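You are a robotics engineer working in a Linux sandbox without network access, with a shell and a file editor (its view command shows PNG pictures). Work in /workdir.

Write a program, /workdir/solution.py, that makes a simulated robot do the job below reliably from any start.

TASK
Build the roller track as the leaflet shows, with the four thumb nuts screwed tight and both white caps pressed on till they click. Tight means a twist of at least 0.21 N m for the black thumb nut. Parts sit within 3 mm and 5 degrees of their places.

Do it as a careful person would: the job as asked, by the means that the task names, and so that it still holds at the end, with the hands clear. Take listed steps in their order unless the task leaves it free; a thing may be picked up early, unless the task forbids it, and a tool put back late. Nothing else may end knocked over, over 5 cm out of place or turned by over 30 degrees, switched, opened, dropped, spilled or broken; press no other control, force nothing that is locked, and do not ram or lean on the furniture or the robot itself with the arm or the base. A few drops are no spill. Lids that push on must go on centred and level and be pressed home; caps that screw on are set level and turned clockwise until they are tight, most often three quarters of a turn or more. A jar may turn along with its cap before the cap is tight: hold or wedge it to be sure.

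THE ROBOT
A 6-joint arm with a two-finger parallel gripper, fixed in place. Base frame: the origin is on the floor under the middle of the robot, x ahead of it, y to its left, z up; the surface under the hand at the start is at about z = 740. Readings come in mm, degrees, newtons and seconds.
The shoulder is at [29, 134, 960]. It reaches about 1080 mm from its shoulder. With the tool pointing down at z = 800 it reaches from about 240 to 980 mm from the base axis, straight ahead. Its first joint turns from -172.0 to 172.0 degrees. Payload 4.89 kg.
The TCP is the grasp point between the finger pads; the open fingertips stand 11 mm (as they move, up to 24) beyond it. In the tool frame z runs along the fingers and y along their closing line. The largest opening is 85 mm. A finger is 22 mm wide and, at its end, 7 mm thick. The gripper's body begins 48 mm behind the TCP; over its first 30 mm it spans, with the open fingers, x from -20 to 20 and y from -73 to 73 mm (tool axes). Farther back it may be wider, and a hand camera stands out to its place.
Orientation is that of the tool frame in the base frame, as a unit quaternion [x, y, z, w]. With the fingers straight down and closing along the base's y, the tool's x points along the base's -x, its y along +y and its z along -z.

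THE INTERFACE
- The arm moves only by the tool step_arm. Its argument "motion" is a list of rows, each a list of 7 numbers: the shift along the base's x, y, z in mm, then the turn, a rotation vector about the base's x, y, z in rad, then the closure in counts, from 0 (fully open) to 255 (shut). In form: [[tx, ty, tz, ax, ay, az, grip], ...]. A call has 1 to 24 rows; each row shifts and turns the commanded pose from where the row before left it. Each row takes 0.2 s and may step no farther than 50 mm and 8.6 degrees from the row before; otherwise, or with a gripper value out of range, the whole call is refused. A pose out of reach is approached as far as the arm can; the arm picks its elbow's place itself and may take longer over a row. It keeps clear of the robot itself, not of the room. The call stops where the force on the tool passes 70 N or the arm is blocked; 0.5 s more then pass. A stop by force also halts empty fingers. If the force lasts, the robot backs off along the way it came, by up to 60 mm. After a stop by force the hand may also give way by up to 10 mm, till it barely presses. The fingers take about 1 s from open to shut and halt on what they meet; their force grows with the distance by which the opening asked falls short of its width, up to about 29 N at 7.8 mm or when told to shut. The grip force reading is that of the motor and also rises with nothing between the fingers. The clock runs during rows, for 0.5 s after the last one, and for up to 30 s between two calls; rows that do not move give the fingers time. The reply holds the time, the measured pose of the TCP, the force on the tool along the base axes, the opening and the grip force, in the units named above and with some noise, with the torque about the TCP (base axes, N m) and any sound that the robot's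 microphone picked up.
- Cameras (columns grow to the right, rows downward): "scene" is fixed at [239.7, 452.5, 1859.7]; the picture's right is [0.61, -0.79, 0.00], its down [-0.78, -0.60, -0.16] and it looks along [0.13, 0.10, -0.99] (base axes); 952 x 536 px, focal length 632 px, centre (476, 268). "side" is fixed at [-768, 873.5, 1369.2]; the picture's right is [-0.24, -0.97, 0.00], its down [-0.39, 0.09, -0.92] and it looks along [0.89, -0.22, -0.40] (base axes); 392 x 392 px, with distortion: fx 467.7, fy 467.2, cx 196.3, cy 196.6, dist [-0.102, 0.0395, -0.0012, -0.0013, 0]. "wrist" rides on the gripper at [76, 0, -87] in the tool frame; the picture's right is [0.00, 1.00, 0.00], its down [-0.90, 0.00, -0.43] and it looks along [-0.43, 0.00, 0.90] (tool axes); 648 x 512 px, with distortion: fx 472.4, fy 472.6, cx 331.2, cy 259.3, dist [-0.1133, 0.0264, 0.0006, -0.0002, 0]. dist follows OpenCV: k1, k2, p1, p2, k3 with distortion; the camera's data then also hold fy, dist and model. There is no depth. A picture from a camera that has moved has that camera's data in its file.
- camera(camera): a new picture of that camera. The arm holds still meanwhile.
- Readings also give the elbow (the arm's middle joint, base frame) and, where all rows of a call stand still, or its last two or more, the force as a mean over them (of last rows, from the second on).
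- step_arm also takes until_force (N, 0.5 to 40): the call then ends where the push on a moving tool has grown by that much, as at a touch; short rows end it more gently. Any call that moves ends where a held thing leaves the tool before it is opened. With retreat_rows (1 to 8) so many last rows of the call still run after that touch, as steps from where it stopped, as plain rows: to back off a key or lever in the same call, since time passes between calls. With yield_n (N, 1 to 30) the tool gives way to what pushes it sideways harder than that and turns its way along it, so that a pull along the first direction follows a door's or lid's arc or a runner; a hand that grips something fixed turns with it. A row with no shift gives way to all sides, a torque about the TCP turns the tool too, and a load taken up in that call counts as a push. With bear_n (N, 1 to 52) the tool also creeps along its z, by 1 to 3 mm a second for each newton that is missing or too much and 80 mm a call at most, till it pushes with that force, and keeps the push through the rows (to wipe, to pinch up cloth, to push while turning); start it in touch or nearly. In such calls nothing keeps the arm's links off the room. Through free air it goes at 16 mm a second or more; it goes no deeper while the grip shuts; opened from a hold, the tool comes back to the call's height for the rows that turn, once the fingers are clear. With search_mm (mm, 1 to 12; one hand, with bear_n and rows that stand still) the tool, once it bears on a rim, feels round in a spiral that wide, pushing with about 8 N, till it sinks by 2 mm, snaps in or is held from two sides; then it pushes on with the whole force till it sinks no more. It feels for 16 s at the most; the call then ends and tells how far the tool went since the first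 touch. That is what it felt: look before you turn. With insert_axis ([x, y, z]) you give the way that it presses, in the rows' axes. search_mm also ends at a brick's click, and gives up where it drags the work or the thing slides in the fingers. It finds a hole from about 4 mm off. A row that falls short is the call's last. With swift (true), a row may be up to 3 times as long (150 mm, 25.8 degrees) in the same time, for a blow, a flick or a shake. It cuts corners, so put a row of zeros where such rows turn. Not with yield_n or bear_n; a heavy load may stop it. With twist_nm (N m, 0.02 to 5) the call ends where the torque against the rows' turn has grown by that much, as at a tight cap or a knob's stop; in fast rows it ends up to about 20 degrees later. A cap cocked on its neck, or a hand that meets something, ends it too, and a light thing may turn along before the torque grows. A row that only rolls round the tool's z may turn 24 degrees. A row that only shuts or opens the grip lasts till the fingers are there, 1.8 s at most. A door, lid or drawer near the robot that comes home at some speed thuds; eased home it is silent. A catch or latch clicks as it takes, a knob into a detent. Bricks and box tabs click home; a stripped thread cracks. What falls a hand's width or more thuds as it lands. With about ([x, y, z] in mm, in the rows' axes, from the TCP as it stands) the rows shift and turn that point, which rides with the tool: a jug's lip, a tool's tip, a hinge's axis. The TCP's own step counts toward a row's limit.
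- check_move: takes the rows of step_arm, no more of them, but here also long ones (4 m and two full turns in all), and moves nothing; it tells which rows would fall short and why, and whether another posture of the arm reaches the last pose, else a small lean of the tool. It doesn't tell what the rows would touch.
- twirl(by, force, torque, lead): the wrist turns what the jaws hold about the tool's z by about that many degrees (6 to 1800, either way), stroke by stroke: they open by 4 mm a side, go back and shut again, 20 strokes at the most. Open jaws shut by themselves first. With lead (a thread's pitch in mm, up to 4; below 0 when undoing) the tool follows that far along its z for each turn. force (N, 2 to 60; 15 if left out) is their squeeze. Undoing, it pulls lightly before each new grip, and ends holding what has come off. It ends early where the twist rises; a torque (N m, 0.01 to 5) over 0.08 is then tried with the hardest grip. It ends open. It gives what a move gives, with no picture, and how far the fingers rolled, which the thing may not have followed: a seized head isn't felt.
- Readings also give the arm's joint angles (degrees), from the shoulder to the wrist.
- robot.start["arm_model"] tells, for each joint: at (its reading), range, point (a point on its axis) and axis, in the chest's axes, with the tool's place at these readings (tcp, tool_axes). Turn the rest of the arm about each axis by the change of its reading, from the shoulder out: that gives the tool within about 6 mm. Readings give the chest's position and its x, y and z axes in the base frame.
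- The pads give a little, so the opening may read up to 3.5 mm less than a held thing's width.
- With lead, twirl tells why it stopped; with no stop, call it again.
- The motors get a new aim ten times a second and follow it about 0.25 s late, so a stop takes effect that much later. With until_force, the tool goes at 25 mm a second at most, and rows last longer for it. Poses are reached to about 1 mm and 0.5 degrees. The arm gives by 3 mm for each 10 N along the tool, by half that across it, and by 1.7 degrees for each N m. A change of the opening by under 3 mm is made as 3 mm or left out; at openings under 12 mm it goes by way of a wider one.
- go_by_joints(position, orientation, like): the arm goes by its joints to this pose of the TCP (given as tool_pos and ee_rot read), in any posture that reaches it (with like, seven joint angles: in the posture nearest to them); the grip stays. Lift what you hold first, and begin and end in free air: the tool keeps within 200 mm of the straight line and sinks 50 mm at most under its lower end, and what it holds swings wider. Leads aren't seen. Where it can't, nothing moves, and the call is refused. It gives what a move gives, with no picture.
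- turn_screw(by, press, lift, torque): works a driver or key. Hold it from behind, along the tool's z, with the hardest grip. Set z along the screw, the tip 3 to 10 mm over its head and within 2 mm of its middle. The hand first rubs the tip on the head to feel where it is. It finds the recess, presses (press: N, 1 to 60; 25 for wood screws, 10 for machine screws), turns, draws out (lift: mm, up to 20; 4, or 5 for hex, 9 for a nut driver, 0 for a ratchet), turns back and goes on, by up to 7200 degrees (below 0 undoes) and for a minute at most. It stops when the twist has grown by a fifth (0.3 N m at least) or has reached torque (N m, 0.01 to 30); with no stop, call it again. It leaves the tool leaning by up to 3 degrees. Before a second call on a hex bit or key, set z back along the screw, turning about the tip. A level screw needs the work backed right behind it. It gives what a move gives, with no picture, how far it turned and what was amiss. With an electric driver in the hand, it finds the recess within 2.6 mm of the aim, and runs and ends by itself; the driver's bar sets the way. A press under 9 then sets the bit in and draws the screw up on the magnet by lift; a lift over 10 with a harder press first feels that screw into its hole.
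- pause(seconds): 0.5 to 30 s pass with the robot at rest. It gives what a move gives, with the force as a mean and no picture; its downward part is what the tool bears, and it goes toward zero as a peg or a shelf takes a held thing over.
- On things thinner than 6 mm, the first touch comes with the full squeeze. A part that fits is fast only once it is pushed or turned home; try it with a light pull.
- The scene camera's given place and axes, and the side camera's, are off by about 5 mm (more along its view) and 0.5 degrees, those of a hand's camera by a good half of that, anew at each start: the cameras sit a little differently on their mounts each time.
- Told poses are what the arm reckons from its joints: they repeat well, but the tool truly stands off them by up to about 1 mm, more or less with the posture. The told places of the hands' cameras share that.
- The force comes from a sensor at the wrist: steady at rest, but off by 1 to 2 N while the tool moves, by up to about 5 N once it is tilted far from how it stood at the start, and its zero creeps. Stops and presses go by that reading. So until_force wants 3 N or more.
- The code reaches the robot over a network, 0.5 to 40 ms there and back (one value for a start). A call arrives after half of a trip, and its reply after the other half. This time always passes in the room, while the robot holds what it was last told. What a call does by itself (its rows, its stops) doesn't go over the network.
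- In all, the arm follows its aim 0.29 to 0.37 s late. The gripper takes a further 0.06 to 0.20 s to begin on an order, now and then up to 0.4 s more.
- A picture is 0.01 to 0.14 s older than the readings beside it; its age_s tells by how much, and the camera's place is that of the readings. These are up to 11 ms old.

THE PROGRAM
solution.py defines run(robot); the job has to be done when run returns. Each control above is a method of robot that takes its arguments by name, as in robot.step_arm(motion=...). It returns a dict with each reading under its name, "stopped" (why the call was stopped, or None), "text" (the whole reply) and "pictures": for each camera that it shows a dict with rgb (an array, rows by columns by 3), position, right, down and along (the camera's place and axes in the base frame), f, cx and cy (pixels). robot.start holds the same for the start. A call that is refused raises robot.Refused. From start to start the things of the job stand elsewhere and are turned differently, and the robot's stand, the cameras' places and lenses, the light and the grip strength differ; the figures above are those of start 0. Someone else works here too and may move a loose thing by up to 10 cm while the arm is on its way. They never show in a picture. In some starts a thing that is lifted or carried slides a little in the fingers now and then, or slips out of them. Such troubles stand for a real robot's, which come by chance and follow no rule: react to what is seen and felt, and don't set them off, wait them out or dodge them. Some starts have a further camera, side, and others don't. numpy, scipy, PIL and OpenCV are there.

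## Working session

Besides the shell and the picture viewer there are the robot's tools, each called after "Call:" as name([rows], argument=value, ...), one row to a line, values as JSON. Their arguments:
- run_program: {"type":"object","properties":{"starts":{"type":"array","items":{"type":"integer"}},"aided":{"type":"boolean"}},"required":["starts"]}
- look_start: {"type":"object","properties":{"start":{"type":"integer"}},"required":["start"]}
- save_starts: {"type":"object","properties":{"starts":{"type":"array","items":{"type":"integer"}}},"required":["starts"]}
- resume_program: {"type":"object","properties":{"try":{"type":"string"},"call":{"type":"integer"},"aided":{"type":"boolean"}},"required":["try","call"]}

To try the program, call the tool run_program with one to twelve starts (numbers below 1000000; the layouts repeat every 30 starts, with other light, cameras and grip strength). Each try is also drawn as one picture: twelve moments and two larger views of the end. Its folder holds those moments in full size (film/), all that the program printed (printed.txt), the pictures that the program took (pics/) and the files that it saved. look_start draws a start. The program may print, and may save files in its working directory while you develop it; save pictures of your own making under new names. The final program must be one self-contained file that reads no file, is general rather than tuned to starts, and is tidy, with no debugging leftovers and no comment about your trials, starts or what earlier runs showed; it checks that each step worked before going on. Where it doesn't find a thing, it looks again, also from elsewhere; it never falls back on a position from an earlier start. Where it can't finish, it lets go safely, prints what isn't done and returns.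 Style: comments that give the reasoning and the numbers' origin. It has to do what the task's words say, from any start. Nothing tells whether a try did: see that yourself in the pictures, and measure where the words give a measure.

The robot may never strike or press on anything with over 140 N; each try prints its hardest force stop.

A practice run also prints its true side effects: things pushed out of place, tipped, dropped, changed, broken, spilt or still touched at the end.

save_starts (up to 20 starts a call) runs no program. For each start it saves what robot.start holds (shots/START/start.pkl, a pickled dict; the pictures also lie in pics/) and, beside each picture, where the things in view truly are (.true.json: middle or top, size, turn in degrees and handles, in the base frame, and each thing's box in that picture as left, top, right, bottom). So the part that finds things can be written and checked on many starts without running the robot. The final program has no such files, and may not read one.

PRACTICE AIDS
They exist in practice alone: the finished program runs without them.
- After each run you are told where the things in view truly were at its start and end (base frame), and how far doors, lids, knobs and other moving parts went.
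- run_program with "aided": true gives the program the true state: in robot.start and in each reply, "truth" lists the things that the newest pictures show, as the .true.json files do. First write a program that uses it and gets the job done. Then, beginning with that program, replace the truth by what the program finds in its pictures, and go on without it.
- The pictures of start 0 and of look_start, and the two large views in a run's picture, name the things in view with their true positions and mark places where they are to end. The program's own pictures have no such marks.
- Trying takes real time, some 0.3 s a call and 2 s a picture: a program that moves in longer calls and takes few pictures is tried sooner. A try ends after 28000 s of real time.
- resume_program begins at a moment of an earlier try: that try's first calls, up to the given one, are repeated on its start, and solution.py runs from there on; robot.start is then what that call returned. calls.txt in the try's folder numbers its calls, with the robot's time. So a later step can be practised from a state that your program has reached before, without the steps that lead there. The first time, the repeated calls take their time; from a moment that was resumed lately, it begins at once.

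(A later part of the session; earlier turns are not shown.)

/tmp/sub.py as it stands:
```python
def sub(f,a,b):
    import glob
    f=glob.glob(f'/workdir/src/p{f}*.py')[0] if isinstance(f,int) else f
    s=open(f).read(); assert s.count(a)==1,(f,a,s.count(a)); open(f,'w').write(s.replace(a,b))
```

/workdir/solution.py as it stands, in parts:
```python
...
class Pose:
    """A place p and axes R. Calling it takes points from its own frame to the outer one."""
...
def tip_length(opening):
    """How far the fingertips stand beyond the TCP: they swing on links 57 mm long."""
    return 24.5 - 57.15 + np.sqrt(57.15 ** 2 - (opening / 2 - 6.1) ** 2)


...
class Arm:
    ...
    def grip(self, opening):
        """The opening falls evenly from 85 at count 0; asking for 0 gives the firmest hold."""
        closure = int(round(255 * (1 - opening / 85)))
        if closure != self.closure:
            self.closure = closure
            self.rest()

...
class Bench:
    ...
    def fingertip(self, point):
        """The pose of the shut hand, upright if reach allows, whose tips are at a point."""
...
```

```bash
cd /workdir && cat src/p5*.py
```

```text
# ---------------------------------------------------------------------------------------------
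# The bench: where things are, and the ways between them
# ---------------------------------------------------------------------------------------------

def find_mat(view):
    """The plate's rough pose from a scene picture: the green mat, with the plate as a gap in it,
    is sought as a pattern on the level of the table."""
    step, span = 5, np.arange(-1300, 1300, 5.0)
    grid = np.dstack([*np.meshgrid(span, span), np.full((len(span),) * 2, PLATE_OVER_FLOOR + MAT_Z)])
    green = sample(view.likeness("green"), view.project(grid))
    around = np.dstack(np.meshgrid(*[np.arange(-520, 521, step)] * 2))

    def match(yaw):
        x, y = np.moveaxis(around @ rotation(Z * yaw)[:2, :2], -1, 0)
        outside = np.maximum(np.abs(x) - MAT_X[1], np.abs(y - np.mean(MAT_Y)) - np.ptp(MAT_Y) / 2)
        pattern = np.select([(np.abs(x) < PLATE[0]) & (np.abs(y) < PLATE[1]), outside < 0, outside < 30], [-1, 1, -1])
        _, best, _, at = cv2.minMaxLoc(cv2.matchTemplate(green, pattern.astype(np.float32), cv2.TM_CCORR))
        return best / (pattern > 0).sum(), yaw, span[at[0]] + 520, span[at[1]] + 520

    rough = max(map(match, range(0, 360, 6)))[1]
    _, yaw, x, y = max(map(match, range(rough - 4, rough + 5)))
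    return Pose((x, y, PLATE_OVER_FLOOR), rotation(Z * yaw))


def calibrate(plate, views, z_spread):
    """Fits the plate's pose and the wrist camera's mount together to the edges of plate and mat.
    Views with different turns of the hand tell the two apart. Also gives the median miss in px."""
    outlines = ((rectangle((-PLATE[0], PLATE[0]), (-PLATE[1], PLATE[1]), 0), -1),
                (rectangle(MAT_X, MAT_Y, MAT_Z), 1))
    mount, moved = Pose(), np.zeros(10)
    for reach in (35, 20, 10, 5, 3, 2, 2):
        matches = []
        for view in views:
            view.set_mount(mount, 15 if reach > 5 else 5)
            for corners, green_inside in outlines:
                points, pixels, normals = along_line(view, plate, corners, 5)
                if reach > 3:
                    image, least = green_inside * view.likeness("green"), 0.12
                else:
                    image, least = view.rgb, 6
                found, _, good = find_edges(view, image, pixels, normals, reach, least)
                if green_inside < 0:    # where the plate's side shows, its top edge is not the outline
                    outward = np.where(np.abs(points[:, :1]) > PLATE[0] - 0.01, X, Y) * np.sign(points)
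                    good &= ((plate.inv()(view.pose.p) - points) * outward).sum(1) < -5
                matches.append((view, points[good], found[good], normals[good]))

        def changed(x):
            return plate.nudged(np.r_[x[:3], 0, 0, x[3]]), mount.nudged(x[4:])

        def residuals(x):
            there, camera = changed(x)
            return np.concatenate([((view.project(there(points), view.told @ camera) - found) * normals).sum(1)
                                   for view, points, found, normals in matches])

        # The mount is off by about 3 mm and 0.3 degrees; the table is level.
        step = solve(residuals, [50, 50, z_spread, 5, 3, 3, 3, 0.3, 0.3, 0.3], max(0.4, reach / 5), moved)
        misses = np.abs(residuals(step))
        (plate, mount), moved = changed(step), moved + step
    for view in views:
        view.set_mount(mount)
    return plate, mount, np.median(misses) if len(misses) > 500 else np.inf


def squared(kind, pose):
    """The same pose with the part's y level if it is round, and its z not downward if it may be either.
    A nut or cap that seems to lean by less than 8 degrees stands flat: the pictures are no better."""
    x, _, z = pose.R.T
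    if kind.axis is X:
        return Pose(pose.p, axes(x, unit(Z - x * x[2])))
    if kind.axis is Z:
        return Pose(pose.p, axes(Z, z) if abs(z[2]) < 0.99 else axes(x, Z * np.sign(z[2])))
    if kind in (BAR, STOP) and z[2] < -0.7:
        return pose.nudged(np.r_[0, 0, 0, 180 * X])
    return pose


class Part:
    def __init__(self, kind, pose):
        self.kind, self.pose, self.mounted = kind, pose, False
        self.turned = 0                 # degrees that a nut has been screwed on

    def is_same(self, other):
        return self.kind is other.kind and np.linalg.norm(self.pose.p - other.pose.p) < 12


class Bench:
    """What is known of the table, and the arm's ways and looks over it."""

    HIGHEST = 64                        # over the plate: a cap on its pin
    LEAFLET = unit(np.array([0, 1, -0.5]))      # it leans back by about 30 degrees, from y = 130 on

    def __init__(self, robot):
        self.robot, self.arm = robot, Arm(robot)
        self.table, self.plate = None, None     # the plate's frame as it lay at first, and as it lies now
        self.mount, self.bias = Pose(), Pose()  # the errors of the camera's told place and of a glance
        self.parts, self.doubtful, self.stale = [], [], False
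        self.held, self.grasp = None, None      # the part in the hand and its pose in the tool's frame
        self.lost = None                        # a part that fell or was left, with the place where it should lie

    # Ways

    def obstacles(self, *without):
        """(pose, half sizes) of boxes round all that is known, the table and the mat first."""
        return ([(self.table @ pose, half) for pose, half in FURNITURE]
                + [(self.plate @ pose, half) for pose, half in FITTINGS]
                + [(part.pose, part.kind.half) for part in self.parts if part not in (*without, self.held)])

    def leaflet_gap(self, points, radii):
        local = self.table.inv()(points)
        gap = ([0, 130, TABLE_Z] - local) @ self.LEAFLET
        return (np.maximum(gap, np.abs(local[:, 0]) - 320) - radii).min()

    def clearance(self, pose, opening, without=None):
        """The least distance from the hand to anything known."""
        points, radii = self.arm.balls(pose, opening)
        near = [solid for solid in self.obstacles(without) if box_distance(pose.p, *solid) < 330]
        return min([self.leaflet_gap(points, radii)] + [(box_distance(points, *b) - radii).min() for b in near])

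    def aloft(self, pose):
        """The nearest pose, turned alike, that is above everything, off the leaflet and in reach."""
        tops = [part.pose(part.kind.points)[:, 2].max() for part in self.parts if part is not self.held]
        ceiling = max([self.table.p[2] + self.HIGHEST] + tops) + 8
        for _ in range(40):
            points, radii = self.arm.balls(pose, self.arm.opening)
            if self.held:
                points = np.vstack([points, (pose @ self.grasp)(self.held.kind.corners)])
                radii = np.append(radii, np.zeros(8))
            over_table = self.table.inv()(points)[:, 1] + radii > TABLE_Y[0] - 25
            low = ceiling - (points[:, 2] - radii)[over_table].min(initial=np.inf)
            near = 10 - self.leaflet_gap(points, radii)
            far = self.arm.wrist(pose.p, pose.R[:, 2])[2] - self.arm.STRETCH[1]
            if max(low, near, far) < 0.5:
                break
            pose = pose.shifted(max(low, 0) * Z - max(near, 0) * self.table.R[:, 1]
                                + max(far, 0) * level(self.arm.hub - pose.p))
        return pose

    def travel(self, goal):
        """Up, across and down. The last joint's angle changes evenly, so it never winds up."""
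        arm = self.arm
        ends = [(pose.p, pose.R[:, 2], arm.roll(pose)) for pose in (arm.aim, goal)]
        (p0, z0, roll0), (p1, z1, roll1) = ends
        n = int(max(np.linalg.norm(p1 - p0) / 38, np.hypot(roll1 - roll0, angle(z0, z1)) / 7)) + 1
        way = [self.aloft(arm.with_roll(p0 + t * (p1 - p0), unit(z0 + t * (z1 - z0)), roll0 + t * (roll1 - roll0)))
               for t in np.linspace(0, 1, n + 1)]
        arm.move(*way, goal, step=49)

    def fingertip(self, point):
        """The pose of the shut hand, upright if reach allows, whose tips are at a point."""
        out = level(point - self.arm.hub)
        for lean in range(0, 45, 2):
            R = rotation(cross(out, Z) * lean) @ axes(-out, -Z)
            pose = Pose(point - tip_length(0) * R[:, 2], R)
            if self.arm.reaches(pose.shifted(50 * Z)):
                break
        return pose

    # Looks

    def look(self, target, distance, heading=0, slant=25):
        """A wrist picture of a point. heading is the way the camera faces, from straight out; slant
        its angle from the vertical (25 with the tool upright). Where reach falls short, the hand
        leans out; for a steep view it may rather turn round the line of sight, which keeps the view."""
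        out = level(target - self.arm.hub)
        facing = rotation(Z * heading) @ out
        upright = rotation(cross(facing, Z) * (slant - 25)) @ axes(-facing, -Z)
        sight = CAMERA(unit(np.array([0, 0.08, 1])) * distance)     # a little off centre, away from the fingers
        options = itertools.product(range(0, 61, 4), (0, 180, 160, -160) if slant < 10 else (0,))
        for lean, spin in sorted(options, key=lambda option: option[0] + 20 * bool(option[1])):
            R = rotation(cross(out, Z) * lean) @ upright @ rotation(CAMERA.R[:, 2] * spin)
            pose = Pose(target - R @ sight, R)
            if self.arm.reaches(pose):
                break
        if self.arm.closure:            # the jaws open wide only where there is room
            self.arm.move(self.aloft(self.arm.aim))
            self.arm.grip(85)
        self.travel(self.aloft(pose))
        return self.arm.picture(self.mount)

    def overview(self, heading=0):
        """Pictures that cover the mat and the table round it, each spot at least twice."""
        xs = (-480, -330, -170, 0, 170, 330)
        if self.table.inv()(self.arm.at.p)[0] > 0:
            xs = xs[::-1]
        return [self.look(self.table([x, -85, MAT_Z]), 430, heading, 15) for x in xs]

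    def close_views(self, kind, pose):
        """Views from several sides. A long part is seen across, so that both its ends are in the
        picture, and a rail also from behind, as its notches may face either way."""
        if kind.half[0] < 50:
            return [self.look(pose.p, 215, heading) for heading in (-45, 0, 45)]
        along = level(pose.R[:, 0])
        across = bearing(pose.p - self.arm.hub, along) % 180 - 90
        looks = [(-0.35, across, 28), (0.35, across, 5)]
        if kind is RAIL:
            looks.append((0, across - np.copysign(150, across), 35))
        return [self.look(pose.p + shift * kind.half[0] * along, 120 + kind.half[0], heading, slant)
                for shift, heading, slant in looks]

    # The plate

    def find_plate(self):
        """Finds the plate and learns how the camera sits. Gives the pictures that were taken for it."""
        scene = self.robot.start["pictures"]["scene"]
        for _ in range(3):
            self.table = self.plate = find_mat(View(scene))
            views = self.overview()
            for x, y, heading, slant in ((90, -10, -80, 20), (60, 20, -30, 35), (0, -30, 0, 10),
                                         (-60, 20, 30, 35), (-90, -10, 80, 20)):
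                views.append(self.look(self.table([x, y, 0]), 260, heading, slant))
            plate, self.mount, miss = calibrate(self.table, views, 5)
            if miss < 0.6:
                break
            scene = self.robot.camera(camera="scene")["pictures"]["scene"]      # the arm is elsewhere now
        else:
            raise Trouble("the base plate was not found")
        # Pictures mix up the plate's height with the camera's; a light touch on it settles that.
        touch = self.fingertip(plate([0, -50, 0]))
        self.arm.grip(0)
        self.travel(touch.shifted(25 * Z))
        if not self.arm.feel(touch.shifted(-8 * Z), 4):
            raise Trouble("the base plate is not where it was seen")
        self.arm.rest()
        self.table, self.mount, _ = calibrate(plate.shifted((self.arm.at.p - touch.p)[2] * Z), views, 0.01)
        self.plate = self.table
        self.bias = self.glance()[1].inv() @ self.plate
        return views

    def glance(self):
        """(agreement, pose) of the plate in one picture. It is always the same view of edges that no
        mounted part can hide, so its error of about 1 mm stays the same too, and is taken out."""
        view = self.look(self.plate.p, 330, bearing(self.plate.p - self.arm.hub, self.plate.R[:, 1]), 30)
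        view.hide([self.plate(hull) for hull in TRACK], 3)
        view.hide([part.pose(part.kind.points) for part in self.parts if not part.mounted], 3)
        agreement, pose = likeliest(BASE, [fit(BASE, self.plate, [view], FLAT, r) for r in (NARROW, WIDE)], [view])
        return agreement, pose @ self.bias

    def follow_plate(self):
        """The plate lies loose on the mat, so it is looked at again after every step and every mishap.
        Glances differ by up to 0.7 mm; only a greater change is taken over, and then checked by another."""
        was, headings = self.plate, [0, 25]
        for _ in range(6):
            agreement, seen = self.glance()
            if agreement > 0.65:
                if np.linalg.norm(seen(BASE.points) - self.plate(BASE.points), axis=1).max() < 1:
                    break
                self.plate = seen
            elif headings:
                views = self.overview(headings.pop(0))[1:5]
                guesses = [was @ Pose(shift) for shift in box(range(-100, 101, 25), range(-100, 101, 25), [0])]
                self.plate = likeliest(BASE, [fit(BASE, guess, views, FLAT) for guess in guesses], views)[1]
        else:
            self.plate = was
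            raise Trouble("the base plate is not to be seen")
        for part in self.parts:
            if part.mounted:
                part.pose = self.plate @ was.inv() @ part.pose

    # Loose parts

    def ground(self, points):
        """The points moved up or down on to the table, the mat, the plate or the track."""
        local = self.plate.inv()(points)
        local[..., 2] = np.select([(np.abs(local[..., :2]) < PLATE).all(-1),
                                   within(self.table.inv()(points), MAT_X, MAT_Y)], [0, MAT_Z], TABLE_Z)
        for part in self.parts:
            if part.mounted and part.kind in (RAIL, ROLLER):        # 10 wider, which bridges the gaps between them
                over = (np.abs(part.pose.inv()(points)[..., :2]) < part.kind.half[:2] + 10).all(-1)
                top = part.pose.p[2] + part.kind.half[2] - self.plate.p[2]
                local[..., 2] = np.where(over, np.maximum(local[..., 2], top), local[..., 2])
        return self.plate(local)

    def colour_map(self, kind, views, grid):
        """How much of a kind's colour the views show at each point of a grid, and where none sees it."""
        known = [part.pose(part.kind.points) for part in self.parts if part.mounted and part.kind is kind]
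        if kind in (CAP, NUT):          # a roller's gleam is as white as a cap, its ends are as black as a nut
            known += [part.pose(ROLLER.points) for part in self.parts if part.kind is ROLLER]
        if kind is NUT:                 # and so is the plate
            known.append(self.plate(np.vstack([BASE.points, BASE.points + MAT_Z * Z])))
        liked, seen = np.zeros((2, *grid.shape[:2]), np.float32)
        for view in views:
            likeness = view.likeness(kind.colour) * view.free
            for points in known:
                cv2.fillConvexPoly(likeness, cv2.convexHull(view.project(points).astype(np.int32)), 0)
            pixels = view.project(grid)
            liked += sample(likeness, pixels)
            seen += sample(view.free, pixels)
        local = self.table.inv()(grid)  # the floor and the leaflet show all colours
        liked *= within(local, TABLE_X, TABLE_Y) & ~within(local, (-320, 320), (125, np.inf))
        return liked / np.maximum(seen, 1), seen == 0

    def sightings(self, kind, views, near=None):
        """(score, rough pose), best first, where the views show a kind's colour within its footprint
        and not round it. The search covers the table, or 250 mm round the point `near`."""
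        step = 2
        low, high = np.array([-640, -420]), np.array([640, 380])
        if near is not None:
            low, high = (self.table.inv()(near)[:2] + side * 250 for side in (-1, 1))
        x, y = np.meshgrid(*(np.arange(a, b, step) for a, b in zip(low, high)))
        middle = self.ground(self.table(np.dstack([x, y, 0 * x]))) + kind.half[2] * Z
        # Of a roller it is the upper side that looks like steel.
        liked, unseen = self.colour_map(kind, views, middle + 9 * Z * (kind is ROLLER))
        length, width = (71, 11) if kind is ROLLER else kind.half[:2]
        span = np.arange(-int(length / step) - 6, int(length / step) + 7) * step
        around = np.dstack(np.meshgrid(span, span))
        scores, yaws = np.zeros((2, *x.shape))
        for yaw in [0] if kind.axis is Z else range(0, 180, 2 if length > 100 else 4):
            local = np.abs(around @ rotation(Z * yaw)[:2, :2])
            outside = np.linalg.norm(local, axis=-1) - width if kind.axis is Z else (local - [length, width]).max(-1)
            inner, rim = outside < 0, (outside > 5) & (outside < 10)
            score = (cv2.filter2D(liked, -1, inner / inner.sum())
                     - cv2.filter2D(liked + unseen, -1, rim / rim.sum()))
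            yaws[score > scores] = yaw
            scores = np.maximum(scores, score)
        found = []
        while len(found) < kind.count + 4 and scores.max() > (0.3 if kind.axis is Z else 0.4):
            at = np.unravel_index(scores.argmax(), scores.shape)
            pose = Pose(middle[at], self.table.R @ rotation(Z * yaws[at]))
            found.append((scores[at], pose))
            scores[box_distance(middle, pose, kind.half + 60 * Z) < 7] = 0
        return found

    def missing(self, kind):
        return kind.count - sum(part.kind is kind and part.mounted for part in self.parts)

    def survey(self, views):
        """Finds the loose parts anew. Weak sightings are kept apart, to be looked at if need be."""
        self.parts, self.doubtful, self.stale = [part for part in self.parts if part.mounted], [], False
        for kind in filter(self.missing, KINDS):
            for rank, (score, pose) in enumerate(self.sightings(kind, views)):
                part = Part(kind, fit(kind, pose, views, (8, 8, 3, 3, 3, 3)))
                (self.parts if rank < self.missing(kind) and score > 0.55 else self.doubtful).append(part)

    def inspect(self, part):
        """Measures a part from close by. Tells whether one was found about where it was thought to be."""
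        kind = part.kind
        for _ in range(2):
            views = self.close_views(kind, part.pose)
            found = [pose for _, pose in self.sightings(kind, views, part.pose.p)]
            if not found:
                return False
            rough = min(found, key=lambda pose: np.linalg.norm(pose.p - part.pose.p))
            centred = np.linalg.norm((rough.p - part.pose.p)[:2]) < 25
            part.pose = rough
            if centred:
                break
        agreement, pose = measure(kind, [rough @ kind.lying(lie) for lie in kind.lies], views)
        if kind in (RAIL, BAR):
            # Long edges fit anywhere along their length, and a rail's four ways round share one
            # outline. Only ends, holes and notches tell, and a fit finds those within 4 mm.
            flips = both(turns(X, 0, 180), END_FOR_END) if kind is RAIL else turns(X, 0)
            guesses = [pose @ Pose(shift * X, flip) for shift in range(-40, 41, 8) for flip in flips]
            agreement, pose = likeliest(kind, [fit(kind, guess, views, FREE, NARROW) for guess in guesses], views)
        part.pose = squared(kind, pose)
        # Print on the mat and gleams on the track may fit too, but only as a part that is sunk into them.
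        fixed = self.obstacles(*[other for other in self.parts if not other.mounted])
        return agreement > 0.55 and min(box_distance(pose.p, *solid) for solid in fixed) > kind.half.min() - 4

    def on_plate(self, part):
        return (np.abs(self.plate.inv()(part.pose.p)[:2]) < PLATE).all()

    def loose(self, kind):
        """Yields the loose parts of a kind, each freshly measured: first what has fallen or lies in
        the way on the plate, then the nearer ones, which makes room for a hand that leans."""
        if self.stale:
            self.survey(self.overview())
        sure = sorted((part for part in self.parts if not part.mounted),
                      key=lambda part: (not self.on_plate(part), np.linalg.norm(part.pose.p - self.arm.hub)))
        candidates, found, self.lost = [self.lost] * bool(self.lost) + sure + self.doubtful, [], None
        for part in candidates:
            if part.kind is kind and len(found) < self.missing(kind) and not any(map(part.is_same, found)):
                self.parts = [other for other in self.parts if other is not part]
                self.doubtful = [other for other in self.doubtful if other is not part]
                if self.inspect(part) and not any(map(part.is_same, found)):
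                    self.parts = [other for other in self.parts if other.mounted or not part.is_same(other)] + [part]
                    found.append(part)
                    yield part
```

```bash
cd /workdir && ls runs | tail -20; ls dev; cat dev/driver.py; cat dev/harness.py; for d in runs/046*; do echo == $d; cat $d/printed.txt | cut -c1-220 | head -30; done
```

```text
040_start231
041_start186
042_start186
043_start231
044_start12
044_start2
044_start6
044_start8
045_start12
045_start2
045_start5
045_start6
045_start8
045_start9
046_start1
046_start11
046_start12
046_start20
046_start6
046_start9
__pycache__
base.py
cal.pk
caps.py
crop.py
driver.py
ends.py
fallen_x.py
farcap.py
geo.py
harness.py
mont.py
plantest.py
plates.pk
rect.py
replay.py
stuck_x.py
topple_x.py
unused.py
util.py
vis.py
import sys; sys.path.insert(0,'/workdir/dev')
from harness import *
def run(robot):
    job=begin(robot)
    job.survey(job.find_plate()); checkpoint(job,'survey')
    drive(job)
    snap(job,'end')
"""Development only: logs calls and fits, saves overlays and checkpoints."""
import sys; sys.path.insert(0,'/workdir/dev')
import util
from util import *
import traceback, copy, inspect as _inspect
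LOG=open('log.txt','w',buffering=1)
T0=time.time()
STATE={'n':0,'job':None,'t':0,'img':0}
def log(*a): print(*a,file=LOG)
def say(*a): print(*a); log('!!!',*a)
util.print=say
def loc(p):
    j=STATE['job']; return j.table.inv()(p) if j is not None and j.table is not None else np.array(p)
def ploc(pose):
    j=STATE['job']; q=j.table.inv()@pose; return f'{q.p} {rotation_vector(q.R)}'
def short(t): return t.replace("the force on the tool changed by as much as was asked; the commanded pose now lies on the row's line, as far along as the tool got",'FORCE')[:500]
class Spy:
    def __init__(s,robot): s._r=robot; s.start=robot.start; s.Refused=robot.Refused
    def __getattr__(s,name):
        f=getattr(s._r,name)
        def call(**kw):
            r=f(**kw); STATE['n']+=1
            if 'tool_pos' in r:
                STATE['t']=r.get('clock',0); STATE['last']=r
                o={k:v for k,v in kw.items() if k not in('motion','insert_axis')}
                j=STATE['job']; R=j.table.R if j is not None and j.table is not None else np.eye(3)
                extra=[l for l in r['text'].split('\n') if not l.startswith(('clock','tool_pos','ee_rot','ft_','opening','grip_force','joint angles','elbow','chest','joints allow','mean force'))]
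                log(f"   #{STATE['n']} t{r['clock']:.0f}/{time.time()-T0:.0f} {name if name!='step_arm' else len(kw['motion'])} {o or ''} at {loc(r['tool_pos']).round(1)} F {(np.array(r.get('mean force',r['ft_force']))@R).round(1)} T {(np.array(r['ft_torque'])@R)} op {r['opening']}/{r['grip_force']:.0f} {short(' | '.join(extra))}")
            elif name=='camera' and kw['camera']=='wrist':
                STATE['pic']=STATE['n']; STATE['truth']=r.get('truth')
            return r
        return call
def dump(tag,kind,pose,views):
    STATE['img']+=1; os.makedirs('fits',exist_ok=True)
    ims=[overlay(v,kind,pose,420,half=min(330,np.ptp(v.project(pose(kind.points)),axis=0).max()/2+25)) for v in views[:4]]
    save(f"fits/{STATE['n']:04d}_{tag}.jpg",ims,len(ims))
def true_line(kind,ref):
    if STATE.get('truth'):
        T=STATE['truth']; T=T['things'] if isinstance(T,dict) else T
        c=[t for t in T if kind.name in json.dumps(t)]
        if c:
            t=min(c,key=lambda t:np.linalg.norm(np.array(t['centre'])-ref.p))
            log('    TRUE-est (own axes)',ref.inv()(t['centre']).round(1),{k:v for k,v in t.items() if k not in('centre','box','name','size')})
_lk=util.likeliest
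def likeliest_(kind,poses,views):
    poses=list(poses); sc,pose=_lk(kind,poses,views); fr=sys._getframe(1); who=fr.f_code.co_name
    if who=='measure': who=sys._getframe(2).f_code.co_name
    d=''
    ref=fr.f_locals.get('guess') if who=='has_slid' else fr.f_locals.get('there') if who=='take' else None
    if who=='glance': ref=STATE['job'].plate
    if ref is not None: e=ref.inv()@pose; d=f'd={e.p} {rotation_vector(e.R)}'
    log(f'  fit[{who}] {kind.name} {sc:.2f} {ploc(pose)} {d}'); dump(who,kind,pose,views)
    if kind is not BASE: true_line(kind,ref if who=='has_slid' else pose)
    return sc,pose
util.likeliest=likeliest_
def trace(cls,name,after=None):
    f=getattr(cls,name,None)
    if f is None: return
    def g(self,*a,**k):
        t0=time.time(); log(f'> {name}',*[getattr(x,'name',None) or (x.kind.name if isinstance(x,Part) else x if isinstance(x,(int,float,str)) else '') for x in a])
        try: r=f(self,*a,**k)
        except Trouble as e: log(f'! {name}: {e}'); raise
        if after: log(f'< {name} [{time.time()-t0:.1f}s]',after(self,r,*a))
        return r
    setattr(cls,name,g)
trace(Bench,'find_plate',lambda s,r:f'{s.plate.p@rotation(-45*Z)} {rotation_vector(s.plate.R)} mount {s.mount.p} {rotation_vector(s.mount.R)}')
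trace(Bench,'follow_plate',lambda s,r:ploc(s.plate))
trace(Bench,'inspect',lambda s,r,p:f'{r} {ploc(p.pose)}')
trace(Bench,'survey',lambda s,r,*a:'\n'+'\n'.join(f"     {'?' if p in s.doubtful else 'M' if p.mounted else ' '} {p.kind.name} {ploc(p.pose)}" for p in s.parts+s.doubtful))
trace(Handling,'plan',lambda s,r,*a: None if r is None else f'tool {loc((r[0]@r[1]).p)} tilt {tilt(r[0]@r[1],-Z):.0f} roll {s.arm.roll(r[0]@r[1]):.0f} pitch {tilt(r[1],-Z):.0f} grasp {r[1].p} margin {r[2]}')
for n in ('take','bring','let_go','restage','topple','recover','nudge'): trace(Handling,n)
for n in ('settle','peck','screw','click'): trace(Job,n)
trace(Job,'occupant',lambda s,r,*a:r and ploc(r))
trace(Job,'press',lambda s,r,*a:r); trace(Job,'tighten',lambda s,r,*a:r); trace(Job,'stroke',lambda s,r,*a:(tilt(r[0],-Z),r[1][0],r[1][-1]))
def drive(job,first=0,last=99,only=None):
    try:
        for i,(name,kind,where) in enumerate(job.steps()):
            if (i in only if only else first<=i<=last):
                log('##### STEP',i,name); job.mount_part(name,kind,where); checkpoint(job,str(i))
        print('all done')
    except Exception as e:
        log(traceback.format_exc()); print('FAILED',repr(e))
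def checkpoint(job,name):
    P=lambda p:(p.p,p.R); ix=lambda k:KINDS.index(k)
    d=dict(n=STATE['n'],plate=P(job.plate),table=P(job.table),bias=P(job.bias),mount=P(job.mount),closure=job.arm.closure,aim=P(job.arm.aim),hub=job.arm.hub,stale=job.stale,
        parts=[(ix(p.kind),P(p.pose),p.mounted,p is job.held) for p in job.parts],doubtful=[(ix(p.kind),P(p.pose)) for p in job.doubtful],grasp=job.grasp and P(job.grasp),last={k:v for k,v in STATE['last'].items() if k!='pictures'})
    pickle.dump(d,open(f'cp_{name}.pk','wb')); log(f"=== checkpoint {name} after call {STATE['n']}")
def restore(robot,f,cls=None):
    d=pickle.load(open(f,'rb')); spy=Spy(robot); STATE['last']=d['last']
    spy.start={**d['last'],'chest position':np.zeros(3),'arm_model':{'point':[d['hub']]}}
    job=(cls or Job)(spy); STATE['job']=job; STATE['n']=d['n']
    job.plate,job.mount=Pose(*d['plate']),Pose(*d['mount']); job.arm.closure=d['closure']; job.arm.aim=Pose(*d['aim'])
    job.table=Pose(*d.get('table',d['plate'])); job.bias=Pose(*d['bias']) if 'bias' in d else Pose(); job.stale=d.get('stale',False)
    for k,p,m,h in d['parts']:
        part=Part(KINDS[k],Pose(*p)); part.mounted=m; job.parts.append(part)
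        if h: job.held=part
    job.doubtful=[Part(KINDS[k],Pose(*p)) for k,p in d['doubtful']]; job.grasp=d['grasp'] and Pose(*d['grasp'])
    return job
def begin(robot):
    job=Job(Spy(robot)); STATE['job']=job; return job
def snap(job,name,cam='scene'):
    cv2.imwrite(name+'.png',job.robot.camera(camera=cam)['pictures'][cam]['rgb'][...,::-1])
== runs/046_start1
-- far rail (5, 18, 1)
far rail: the rail is caught on something
far rail: the rail is caught on something
far rail: the rail is caught on something
far rail: the rail is caught on something
far rail: the rail is caught on something
far rail: the rail is caught on something
-- near rail (-6, 18, -1)
near rail: there is no rail that can be taken
near rail: there is no rail that can be taken
near rail: there is no rail that can be taken
near rail: there is no rail that can be taken
near rail: there is no rail that can be taken
near rail: there is no rail that can be taken
near rail: there is no rail that can be taken
near rail: there is no rail that can be taken
near rail: there is no rail that can be taken
near rail: there is no rail that can be taken
near rail: there is no rail that can be taken
near rail: there is no rail that can be taken
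FAILED Trouble('the near rail could not be fitted')
== runs/046_start11
-- far rail (-5, 18, -1)
far rail: the rail is not down in its place
-- near rail (-6, 10, -1)
-- far guide bar (8, 10, -1)
-- near guide bar (5, 10, 1)
near guide bar: the guide bar did not find the posts
== runs/046_start12
-- far rail (8, 10, 1)
-- near rail (6, 10, 1)
-- far guide bar (-5, 18, 1)
-- near guide bar (-6, 10, 1)
== runs/046_start20
-- far rail (8, 18, -1)
-- near rail (6, 18, -1)
-- far guide bar (-5, 18, 1)
-- near guide bar (-5, 10, 1)
== runs/046_start6
-- far rail (-6, 10, -1)
far rail: the rail did not find the posts
-- near rail (6, 18, -1)
near rail: the rail did not find the posts
-- far guide bar (-5, 10, -1)
far guide bar: the guide bar did not find the posts
-- near guide bar (5, 18, 1)
near guide bar: the guide bar did not find the posts
== runs/046_start9
-- far rail (-5, 10, -1)
far rail: the rail is caught on something
far rail: the rail is caught on something
far rail: the rail is caught on something
far rail: the rail is caught on something
far rail: the rail is caught on something
far rail: the fingers did not get round the rail
far rail: the rail is caught on something
far rail: the fingers did not get round the rail
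far rail: the rail is caught on something
far rail: the rail is caught on something
far rail: the rail is caught on something
far rail: the fingers did not get round the rail
FAILED Trouble('the far rail could not be fitted')
```

```bash
cd /workdir && for s in 9 1; do echo ==== $s; awk '/> settle/{f=1} f{print; n++} n>62{exit}' runs/046_start$s/log.txt | cut -c1-230; done
```

```text
==== 9
> settle rail 
> occupant rail 
   #54 t142/261 2  at [ -0.9  78.9 105.3] F [-0.6  0.1  0.3] T [-0.02 -0.11 -0.02] op 27.6/0 
   #55 t144/262 2  at [ -1.   78.8 105.2] F [-0.4 -0.1  0.1] T [-0.02 -0.06 -0.02] op 85.3/0 
   #56 t148/264 16  at [ 50.2  17.  158.2] F [ 0.1 -0.  -0.1] T [-0.01  0.01 -0.02] op 85.3/0 
   #58 t154/267 24  at [-44.8  59.8 169.1] F [-2.1 -0.6  1.2] T [ 0.   -0.27 -0.15] op 85.3/0 
   #59 t155/267 3  at [-48.4  61.2 169.7] F [-2.1 -0.7  0.8] T [ 0.02 -0.25 -0.14] op 85.3/0 
   #61 t157/269 6  at [-43.3  86.2 166.3] F [-0.8 -0.6  0.2] T [ 0.01 -0.15 -0.03] op 85.3/0 
  fit[occupant] rail 0.92 [ 0.65 86.68 48.61] [  7.91   2.53 179.15] 
    TRUE-est (own axes) [ 0.1  0.3 -0.5] {'yaw': -46.0, 'tilt': 5, 'foot_top_z': [788.0, 840.0]}
  fit[occupant] rail 0.92 [ 0.65 86.68 48.61] [  7.91   2.53 179.15] 
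    TRUE-est (own axes) [ 0.1  0.3 -0.5] {'yaw': -46.0, 'tilt': 5, 'foot_top_z': [788.0, 840.0]}
< occupant [14.8s] [ 0.65 86.68 48.61] [  7.91   2.53 179.15]
> follow_plate
   #63 t167/279 24  at [  -0.8 -105.6  189.5] F [-0.2  0.5  0.4] T [-0.07 -0.03 -0.01] op 85.3/0 
   #64 t168/279 2  at [  -1.  -105.5  189.3] F [-0.2  0.5  0.3] T [-0.1  -0.    0.01] op 85.3/0 
  fit[glance] base plate 0.95 [-0.26 -0.53  0.  ] [-0.    0.   -0.01] d=[-0.26 -0.53  0.  ] [-0.    0.   -0.01]
< follow_plate [4.6s] [0. 0. 0.] [0. 0. 0.]
> press  12 
   #66 t170/281 2  at [  -1.  -105.5  189.3] F [-0.2  0.5  0.3] T [-0.13  0.01  0.  ] op 0.0/16 
   #67 t173/282 10  at [-115.8   83.1  108.2] F [-0.9 -0.1  0.8] T [ 0.07 -0.11 -0.03] op 0.0/16 
   #68 t175/283 22 {'until_force': 4} at [-115.4   83.2   96.4] F [-0.8 -0.1  1.5] T [ 0.01 -0.13 -0.01] op 0.0/16 stopped in row 7: FORCE
   #69 t177/286 9 {'bear_n': 6.0} at [-115.8   81.1   95.9] F [0.1 0.8 5.9] T [ 0.08 -0.13 -0.02] op 0.0/16 
   #70 t192/301 3 {'bear_n': 12, 'search_mm': 2} at [-115.4   80.4   26.3] F [-0.2 -0.8  6.8] T [-0.01 -0.08 -0.01] op 0.0/15 the tool went since the first touch: [-0.3, -0.6, -69.7] | stopped in row 3: it sank and bears again, or
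   #71 t194/302 5  at [-115.4   80.2   55.9] F [-1.  -0.2  0. ] T [ 0.01 -0.16 -0.04] op 0.0/16 
< press [21.6s] -21.372019754582993
> occupant rail 
   #72 t195/302 3  at [-115.2   80.4  108.5] F [-0.9 -0.5  0. ] T [ 0.07 -0.13 -0.04] op 0.0/16 
   #73 t197/303 2  at [-115.2   80.4  108.5] F [-0.9 -0.3  0. ] T [ 0.03 -0.1  -0.03] op 85.3/0 
   #74 t199/304 8  at [ 48.6  17.7 157.3] F [ 0.1 -0.2  0.1] T [-0.01 -0.06  0.  ] op 85.3/0 
   #76 t205/307 24  at [-43.3  58.6 169.1] F [-2.2 -0.1  0.8] T [-0.04 -0.28 -0.13] op 85.3/0 
   #77 t206/307 3  at [-47.5  59.9 169.5] F [-2.2 -0.7  1.1] T [ 0.04 -0.31 -0.17] op 85.3/0 
   #79 t208/309 6  at [-43.5  86.2 166.4] F [-0.7 -0.6  0.4] T [ 0.03 -0.07 -0.02] op 85.3/0 
  fit[occupant] rail 0.97 [ 0.14 99.32 12.05] [ -0.34   5.16 174.03] 
    TRUE-est (own axes) [-0.4  0.2  0.1] {'yaw': -51.0, 'tilt': 4, 'foot_top_z': [764.0, 792.0]}
  fit[occupant] rail 0.97 [ 0.14 99.32 12.05] [ -0.34   5.16 174.03] 
    TRUE-est (own axes) [-0.4  0.2  0.1] {'yaw': -51.0, 'tilt': 4, 'foot_top_z': [764.0, 792.0]}
< occupant [12.4s] [ 0.14 99.32 12.05] [ -0.34   5.16 174.03]
> follow_plate
   #81 t218/317 24  at [  -0.  -105.4  189.7] F [-0.6  0.6 -0.3] T [-0.07 -0.08  0.  ] op 85.3/0 
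   #82 t219/318 2  at [  -0.  -105.4  189.6] F [-0.5  0.3 -0.2] T [-0.05 -0.08  0.  ] op 85.3/0 
  fit[glance] base plate 0.95 [-0.28 -0.27  0.  ] [-0.    0.   -0.02] d=[-0.28 -0.27  0.  ] [-0.    0.   -0.02]
< follow_plate [4.6s] [0. 0. 0.] [0. 0. 0.]
> restage rail
> plan rail  30 2.2
< plan [1.9s] tool [-0.63 93.18 31.51] tilt 18 roll 87 pitch 0 grasp [ 0.    0.   20.43] margin 16
> take rail   16
   #84 t225/323 18  at [-3.1 78.8 74.1] F [-0.7 -0.1  0.2] T [ 0.   -0.1  -0.02] op 85.3/0 
  fit[take] rail 1.00 [ 0.01 99.04 12.79] [ -0.33   5.19 174.  ] d=[0.09 0.33 0.72] [ 0.02 -0.01 -0.03]
    TRUE-est (own axes) [-0.5 -0.2 -0.6] {'yaw': -51.0, 'tilt': 4, 'foot_top_z': [764.0, 792.0]}
   #86 t227/325 2  at [-3.1 78.8 74.3] F [-0.5 -0.4  0.3] T [ 0.01 -0.08 -0.01] op 34.3/0 
   #87 t229/326 7 {'until_force': 6} at [-1.5 87.7 50.5] F [-0.5  0.1  0.2] T [-0.02 -0.06  0.  ] op 34.3/0 
   #88 t230/326 3 {'until_force': 6} at [-0.6 90.5 38.7] F [-0.9  0.2  0.4] T [-0.06 -0.13 -0.03] op 34.3/0 
   #89 t231/327 2 {'until_force': 6} at [-0.7 93.2 31.7] F [-1.3 -0.6 -0.1] T [ 0.06 -0.16 -0.04] op 34.3/0 
   #90 t233/328 2  at [-0.9 93.  33.4] F [-0.9 -0.6  1.9] T [-0.03 -0.08 -0.02] op 20.8/19 
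   #91 t235/331 4 {'until_force': 8} at [ 0.1 92.6 45.3] F [ 0.8  0.3 -2.7] T [-0.29 -0.28 -0.01] op 20.8/20 stopped in row 2: FORCE
   #92 t236/332 4 {'until_force': 8} at [-0.  92.1 45.7] F [ 1.7 -0.1 -3. ] T [-0.3  -0.18  0.02] op 20.3/20 stopped in row 1: FORCE
! take: the rail is caught on something
! restage: the rail is caught on something
! settle: the rail is caught on something
!!! far rail: the rail is caught on something
> recover
   #93 t237/334 2  at [-0.  92.  45.6] F [ 1.9 -0.2 -2.4] T [-0.35 -0.24  0.03] op 20.8/20 
==== 1
> settle rail 
> occupant rail 
   #66 t155/253 2  at [ -1.4  78.  106.3] F [-0.8  0.3 -0.7] T [-0.03 -0.13 -0.01] op 28.5/0 
   #67 t157/254 2  at [ -1.1  78.2 106.1] F [-0.2  0.4  0.2] T [ 0.01 -0.05  0.  ] op 84.8/0 
   #68 t161/255 16  at [ 50.2  18.2 158.5] F [-0.1  0.5  0.3] T [-0.02 -0.02  0.  ] op 84.8/0 
   #70 t166/257 24  at [-45.2  58.3 169.1] F [-0.   0.8  0.5] T [-0.13 -0.02  0.04] op 84.8/0 
   #71 t167/258 3  at [-50.1  60.7 170.3] F [-0.2  0.6  0.1] T [-0.12 -0.02  0.  ] op 84.8/0 
   #73 t173/261 24  at [  0.1  42.4 161.1] F [-0.4  0.6  0.1] T [-0.1  -0.07 -0.03] op 84.8/0 
   #74 t178/263 24  at [ 48.5  25.  152.3] F [-0.5  0.5  0.4] T [-0.11 -0.03 -0.01] op 84.8/0 
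  fit[occupant] rail 0.97 [-0.95 86.41 48.28] [   7.77   -0.07 -179.26] 
    TRUE-est (own axes) [ 0.  -0.3 -0. ] {'yaw': -44.0, 'tilt': 5, 'foot_top_z': [789.0, 839.0]}
  fit[occupant] rail 0.97 [-0.95 86.41 48.28] [   7.77   -0.07 -179.26] 
    TRUE-est (own axes) [ 0.  -0.3 -0. ] {'yaw': -44.0, 'tilt': 5, 'foot_top_z': [789.0, 839.0]}
< occupant [17.1s] [-0.95 86.41 48.28] [   7.77   -0.07 -179.26]
> follow_plate
   #76 t188/272 24  at [  -0.5 -105.   191.6] F [ 1.2  0.9 -0.1] T [-0.11  0.15  0.03] op 84.8/0 
   #77 t189/273 2  at [  -0.2 -105.   191.2] F [0.7 0.8 0.3] T [-0.08  0.03  0.  ] op 84.8/0 
  fit[glance] base plate 0.95 [-0.19 -0.59  0.  ] [-0.    0.    0.03] d=[-0.19 -0.59  0.  ] [-0.    0.    0.03]
< follow_plate [4.7s] [0. 0. 0.] [0. 0. 0.]
> press  12 
   #79 t191/275 2  at [  -0.2 -105.   191.3] F [0.7 0.7 0.3] T [-0.13  0.08  0.01] op 0.0/22 
   #80 t194/276 10  at [115.4  82.2 107.3] F [ 0.  -0.1  1. ] T [ 0.06 -0.08 -0.02] op 0.0/22 
   #81 t195/277 22 {'until_force': 4} at [115.3  82.3  95.8] F [-0.3 -0.   0.6] T [-0.04 -0.03  0.  ] op 0.0/22 stopped in row 6: FORCE
   #82 t198/280 9 {'bear_n': 6.0} at [115.8  80.8  95.8] F [-2.8  1.3  6. ] T [-0.06  0.02  0.01] op 0.0/22 
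   #83 t213/294 3 {'bear_n': 12, 'search_mm': 2} at [113.7  81.2  26. ] F [-0.5 -0.5  7. ] T [-0.05  0.06  0.04] op 0.0/22 the tool went since the first touch: [-1.3, 1.9, -69.6] | stopped in row 3: it sank and bears again, or is 
   #84 t214/296 5  at [113.4  81.   55.7] F [ 0.2 -0.   0.5] T [-0.01  0.01  0.  ] op 0.0/22 
< press [21.8s] -21.671810527519938
> occupant rail 
   #85 t215/296 3  at [113.4  81.2 107.4] F [0.4 0.1 0.2] T [-0.02  0.05  0.02] op 0.0/22 
   #86 t218/297 2  at [113.3  81.2 107.9] F [ 0.5 -0.1  0.4] T [0.01 0.07 0.01] op 85.2/0 
   #87 t219/297 6  at [ 49.4  17.7 157.9] F [ 0.5 -0.2  0.2] T [-0.04  0.14  0.02] op 85.2/0 
   #89 t225/300 24  at [-44.3  59.9 169.2] F [0.4 0.6 0.4] T [-0.11  0.03  0.03] op 85.2/0 
   #90 t226/301 3  at [-48.9  61.9 169.4] F [ 0.3  0.7 -0.1] T [-0.09  0.01  0.06] op 85.2/0 
   #92 t231/303 24  at [  0.1  42.4 160.1] F [-0.4  0.8  0.4] T [-0.14 -0.04 -0.02] op 85.2/0 
   #93 t237/304 24  at [ 46.9  24.3 151.6] F [-0.6  0.6 -0. ] T [-0.09 -0.08 -0.04] op 85.2/0 
  fit[occupant] rail 0.96 [ -0.6  100.55  12.28] [  -0.36   -5.02 -173.5 ] 
    TRUE-est (own axes) [-0.3  0.4 -0. ] {'yaw': -39.0, 'tilt': 4, 'foot_top_z': [764.0, 792.0]}
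  fit[occupant] rail 0.96 [ -0.6  100.55  12.28] [  -0.36   -5.02 -173.5 ] 
    TRUE-est (own axes) [-0.3  0.4 -0. ] {'yaw': -39.0, 'tilt': 4, 'foot_top_z': [764.0, 792.0]}
< occupant [15.5s] [ -0.6  100.55  12.28] [  -0.36   -5.02 -173.5 ]
> follow_plate
   #95 t247/314 24  at [   0.5 -106.7  191.1] F [0.8 0.1 0.9] T [-0.04  0.13  0.03] op 85.2/0 
   #96 t248/314 2  at [   0.7 -106.5  190.9] F [0.7 0.3 0.8] T [-0.06  0.07  0.02] op 85.2/0 
  fit[glance] base plate 0.95 [ 0.11 -0.98  0.  ] [-0.   -0.    0.01] d=[ 0.11 -0.98  0.  ] [-0.   -0.    0.01]
< follow_plate [4.1s] [0. 0. 0.] [0. 0. 0.]
> restage rail
> plan rail  30 2.2
< plan [1.0s] tool [ 0.24 94.4  31.74] tilt 18 roll 78 pitch 0 grasp [ 0.    0.   20.43] margin 16
> take rail   16
   #98 t254/318 16  at [ 2.2 79.9 74.7] F [0.1 0.3 0.9] T [-0.08  0.01  0.02] op 85.2/0 
  fit[take] rail 0.99 [ -1.09 100.19  11.98] [  -0.09   -5.24 -173.57] d=[ 0.52  0.29 -0.33] [ 0.15  0.17 -0.09]
    TRUE-est (own axes) [-0.8  0.1  0.3] {'yaw': -39.0, 'tilt': 4, 'foot_top_z': [764.0, 792.0]}
   #100 t256/320 2  at [ 2.1 80.1 75. ] F [0.3 0.1 1. ] T [-0.    0.03  0.03] op 34.0/0 
   #101 t258/320 7 {'until_force': 6} at [ 0.9 88.6 51.3] F [-0.1  0.4  0.9] T [-0.05 -0.01  0.01] op 34.0/0 
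   #102 t259/321 4 {'until_force': 6} at [ 0.1 91.8 38.8] F [0.2 1.1 0.8] T [-0.17  0.03  0.05] op 34.0/0 
   #103 t260/321 2 {'until_force': 6} at [ 0.  94.5 32. ] F [0.4 0.8 0.4] T [-0.13  0.06  0.04] op 34.0/0 
   #104 t262/323 2  at [-0.1 94.6 34. ] F [0.1 0.6 2.1] T [-0.21 -0.01 -0.04] op 20.8/26 
   #105 t263/325 4 {'until_force': 8} at [-1.2 94.  45.6] F [-2.1  0.7 -1.6] T [-0.57  0.11  0.04] op 20.5/27 stopped in row 2: FORCE
   #106 t264/326 4 {'until_force': 8} at [-0.4 93.4 46. ] F [-1.3  1.7 -1.6] T [-0.45  0.01 -0.06] op 20.5/26 stopped in row 1: FORCE
! take: the rail is caught on something
! restage: the rail is caught on something
! settle: the rail is caught on something
!!! far rail: the rail is caught on something
```

```bash
cd /workdir && ls runs/046_start9 | head -30; cat runs/046_start9/solution.py 2>/dev/null | head -30; cat /tmp/sub.py; head -20 dev/util.py; ls /tmp/*.py
```

```text
calls.txt
film
film.png
fits
log.txt
pics
printed.txt
solution.py
import sys; sys.path.insert(0,'/workdir/dev')
from stuck_x import *
def run(robot):
    rng=np.random.default_rng(int(abs(np.sum(robot.start['pictures']['scene']['position']))*10))
    series(robot,[(i,(int(rng.choice([-8,-6,-5,5,6,8])),int(rng.choice([10,18])),int(rng.choice([-1,1])))) for i in (0,1,8,9)])
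def sub(f,a,b):
    import glob
    f=glob.glob(f'/workdir/src/p{f}*.py')[0] if isinstance(f,int) else f
    s=open(f).read(); assert s.count(a)==1,(f,a,s.count(a)); open(f,'w').write(s.replace(a,b))
import pickle,sys,glob,json,time,os
for _f in sorted(glob.glob('/workdir/src/p*.py')): exec(compile(open(_f).read(),_f,'exec'))
np.set_printoptions(suppress=True,precision=2,linewidth=200)
def load(f,opening=85.2,mount=Pose()):
    p,r=pickle.load(open(f,'rb')); return View(p,opening,mount)
def canvas(v,sc=2,g=0.7):
    return cv2.resize((255*(v.rgb[...,::-1]/255)**g).astype(np.uint8),None,fx=sc,fy=sc,interpolation=cv2.INTER_CUBIC)
def dots(im,q,col,sc=2,r=1):
    for x,y in q:
        if abs(x)<2000 and abs(y)<2000: cv2.circle(im,(int(((x+.5)*sc-.5)*16),int(((y+.5)*sc-.5)*16)),r*16,col,-1,cv2.LINE_AA,4)
def save(f,ims,cols,flip=True):
    ims=[np.ascontiguousarray(i[::-1,::-1]) if flip else i for i in ims]
    while len(ims)%cols: ims.append(ims[0]*0)
    cv2.imwrite(f,np.vstack([np.hstack(ims[i:i+cols]) for i in range(0,len(ims),cols)]))
def truth(s): return json.load(open(f'/workdir/shots/{s%30}/pics/000_scene.true.json'))['things']
def overlay(v,kind,pose,size=400,half=None,at=None,lines=True):
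    q=v.project(pose(kind.points)); c=(q.max(0)+q.min(0))/2 if at is None else v.project(pose(at)); h=half or np.ptp(q,axis=0).max()/2+12
    sc=size/(2*h); M=np.array([[sc,0,size/2-sc*c[0]],[0,sc,size/2-sc*c[1]]])
    im=(255*(v.rgb[...,::-1]/255)**0.6); im=(im*(0.6+0.4*v.free[...,None])).astype(np.uint8); im=cv2.warpAffine(im,M,(size,size),flags=cv2.INTER_CUBIC)
    if lines:
/tmp/a.py
/tmp/all.py
/tmp/b.py
/tmp/b231.py
/tmp/cal.py
/tmp/cap2.py
/tmp/cap3.py
/tmp/capm.py
/tmp/col.py
/tmp/collect.py
/tmp/dims.py
/tmp/e.py
/tmp/e1.py
/tmp/e2.py
/tmp/e3.py
/tmp/e38.py
/tmp/e39.py
/tmp/e4.py
/tmp/e40.py
/tmp/e41.py
/tmp/e5.py
/tmp/errs.py
/tmp/final_027.py
/tmp/final_035.py
/tmp/final_037.py
/tmp/final_038.py
/tmp/full_driver.py
/tmp/leaf.py
/tmp/r1.py
/tmp/r186.py
/tmp/reach.py
/tmp/st.py
/tmp/sub.py
/tmp/t.py
/tmp/t1.py
/tmp/t2.py
/tmp/t3.py
/tmp/t4.py
/tmp/t5.py
/tmp/t6.py
```

```bash
cd /workdir && cat > /tmp/e50.py <<'EOF'
import sys; sys.path.insert(0,'/tmp')
from sub import sub
sub(5,'''    def fingertip(self, point):
        """The pose of the shut hand, upright if reach allows, whose tips are at a point."""
''','''    def fingertip(self, point, edge=0):
        """The pose of the shut hand, upright if reach allows, whose tips are at a point. Leaning tips
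        meet a flat face with their near edge first, so for that they are moved out by `edge`."""
''')
sub(5,'''            pose = Pose(point - tip_length(0) * R[:, 2], R)
''','''            pose = Pose(point - R @ [edge * bool(lean), 0, tip_length(0)], R)
''')
sub(7,'''        arm, tool = self.arm, self.fingertip(point)
        arm.grip(0)
''','''        arm, tool = self.arm, self.fingertip(point, 0 if drag is None else 10)     # a finger is 22 wide
        arm.grip(0)
''')
EOF
python /tmp/e50.py && cp runs/046_start9/solution.py solution.py && cat solution.py
```

```text
import sys; sys.path.insert(0,'/workdir/dev')
from stuck_x import *
def run(robot):
    rng=np.random.default_rng(int(abs(np.sum(robot.start['pictures']['scene']['position']))*10))
    series(robot,[(i,(int(rng.choice([-8,-6,-5,5,6,8])),int(rng.choice([10,18])),int(rng.choice([-1,1])))) for i in (0,1,8,9)])
```

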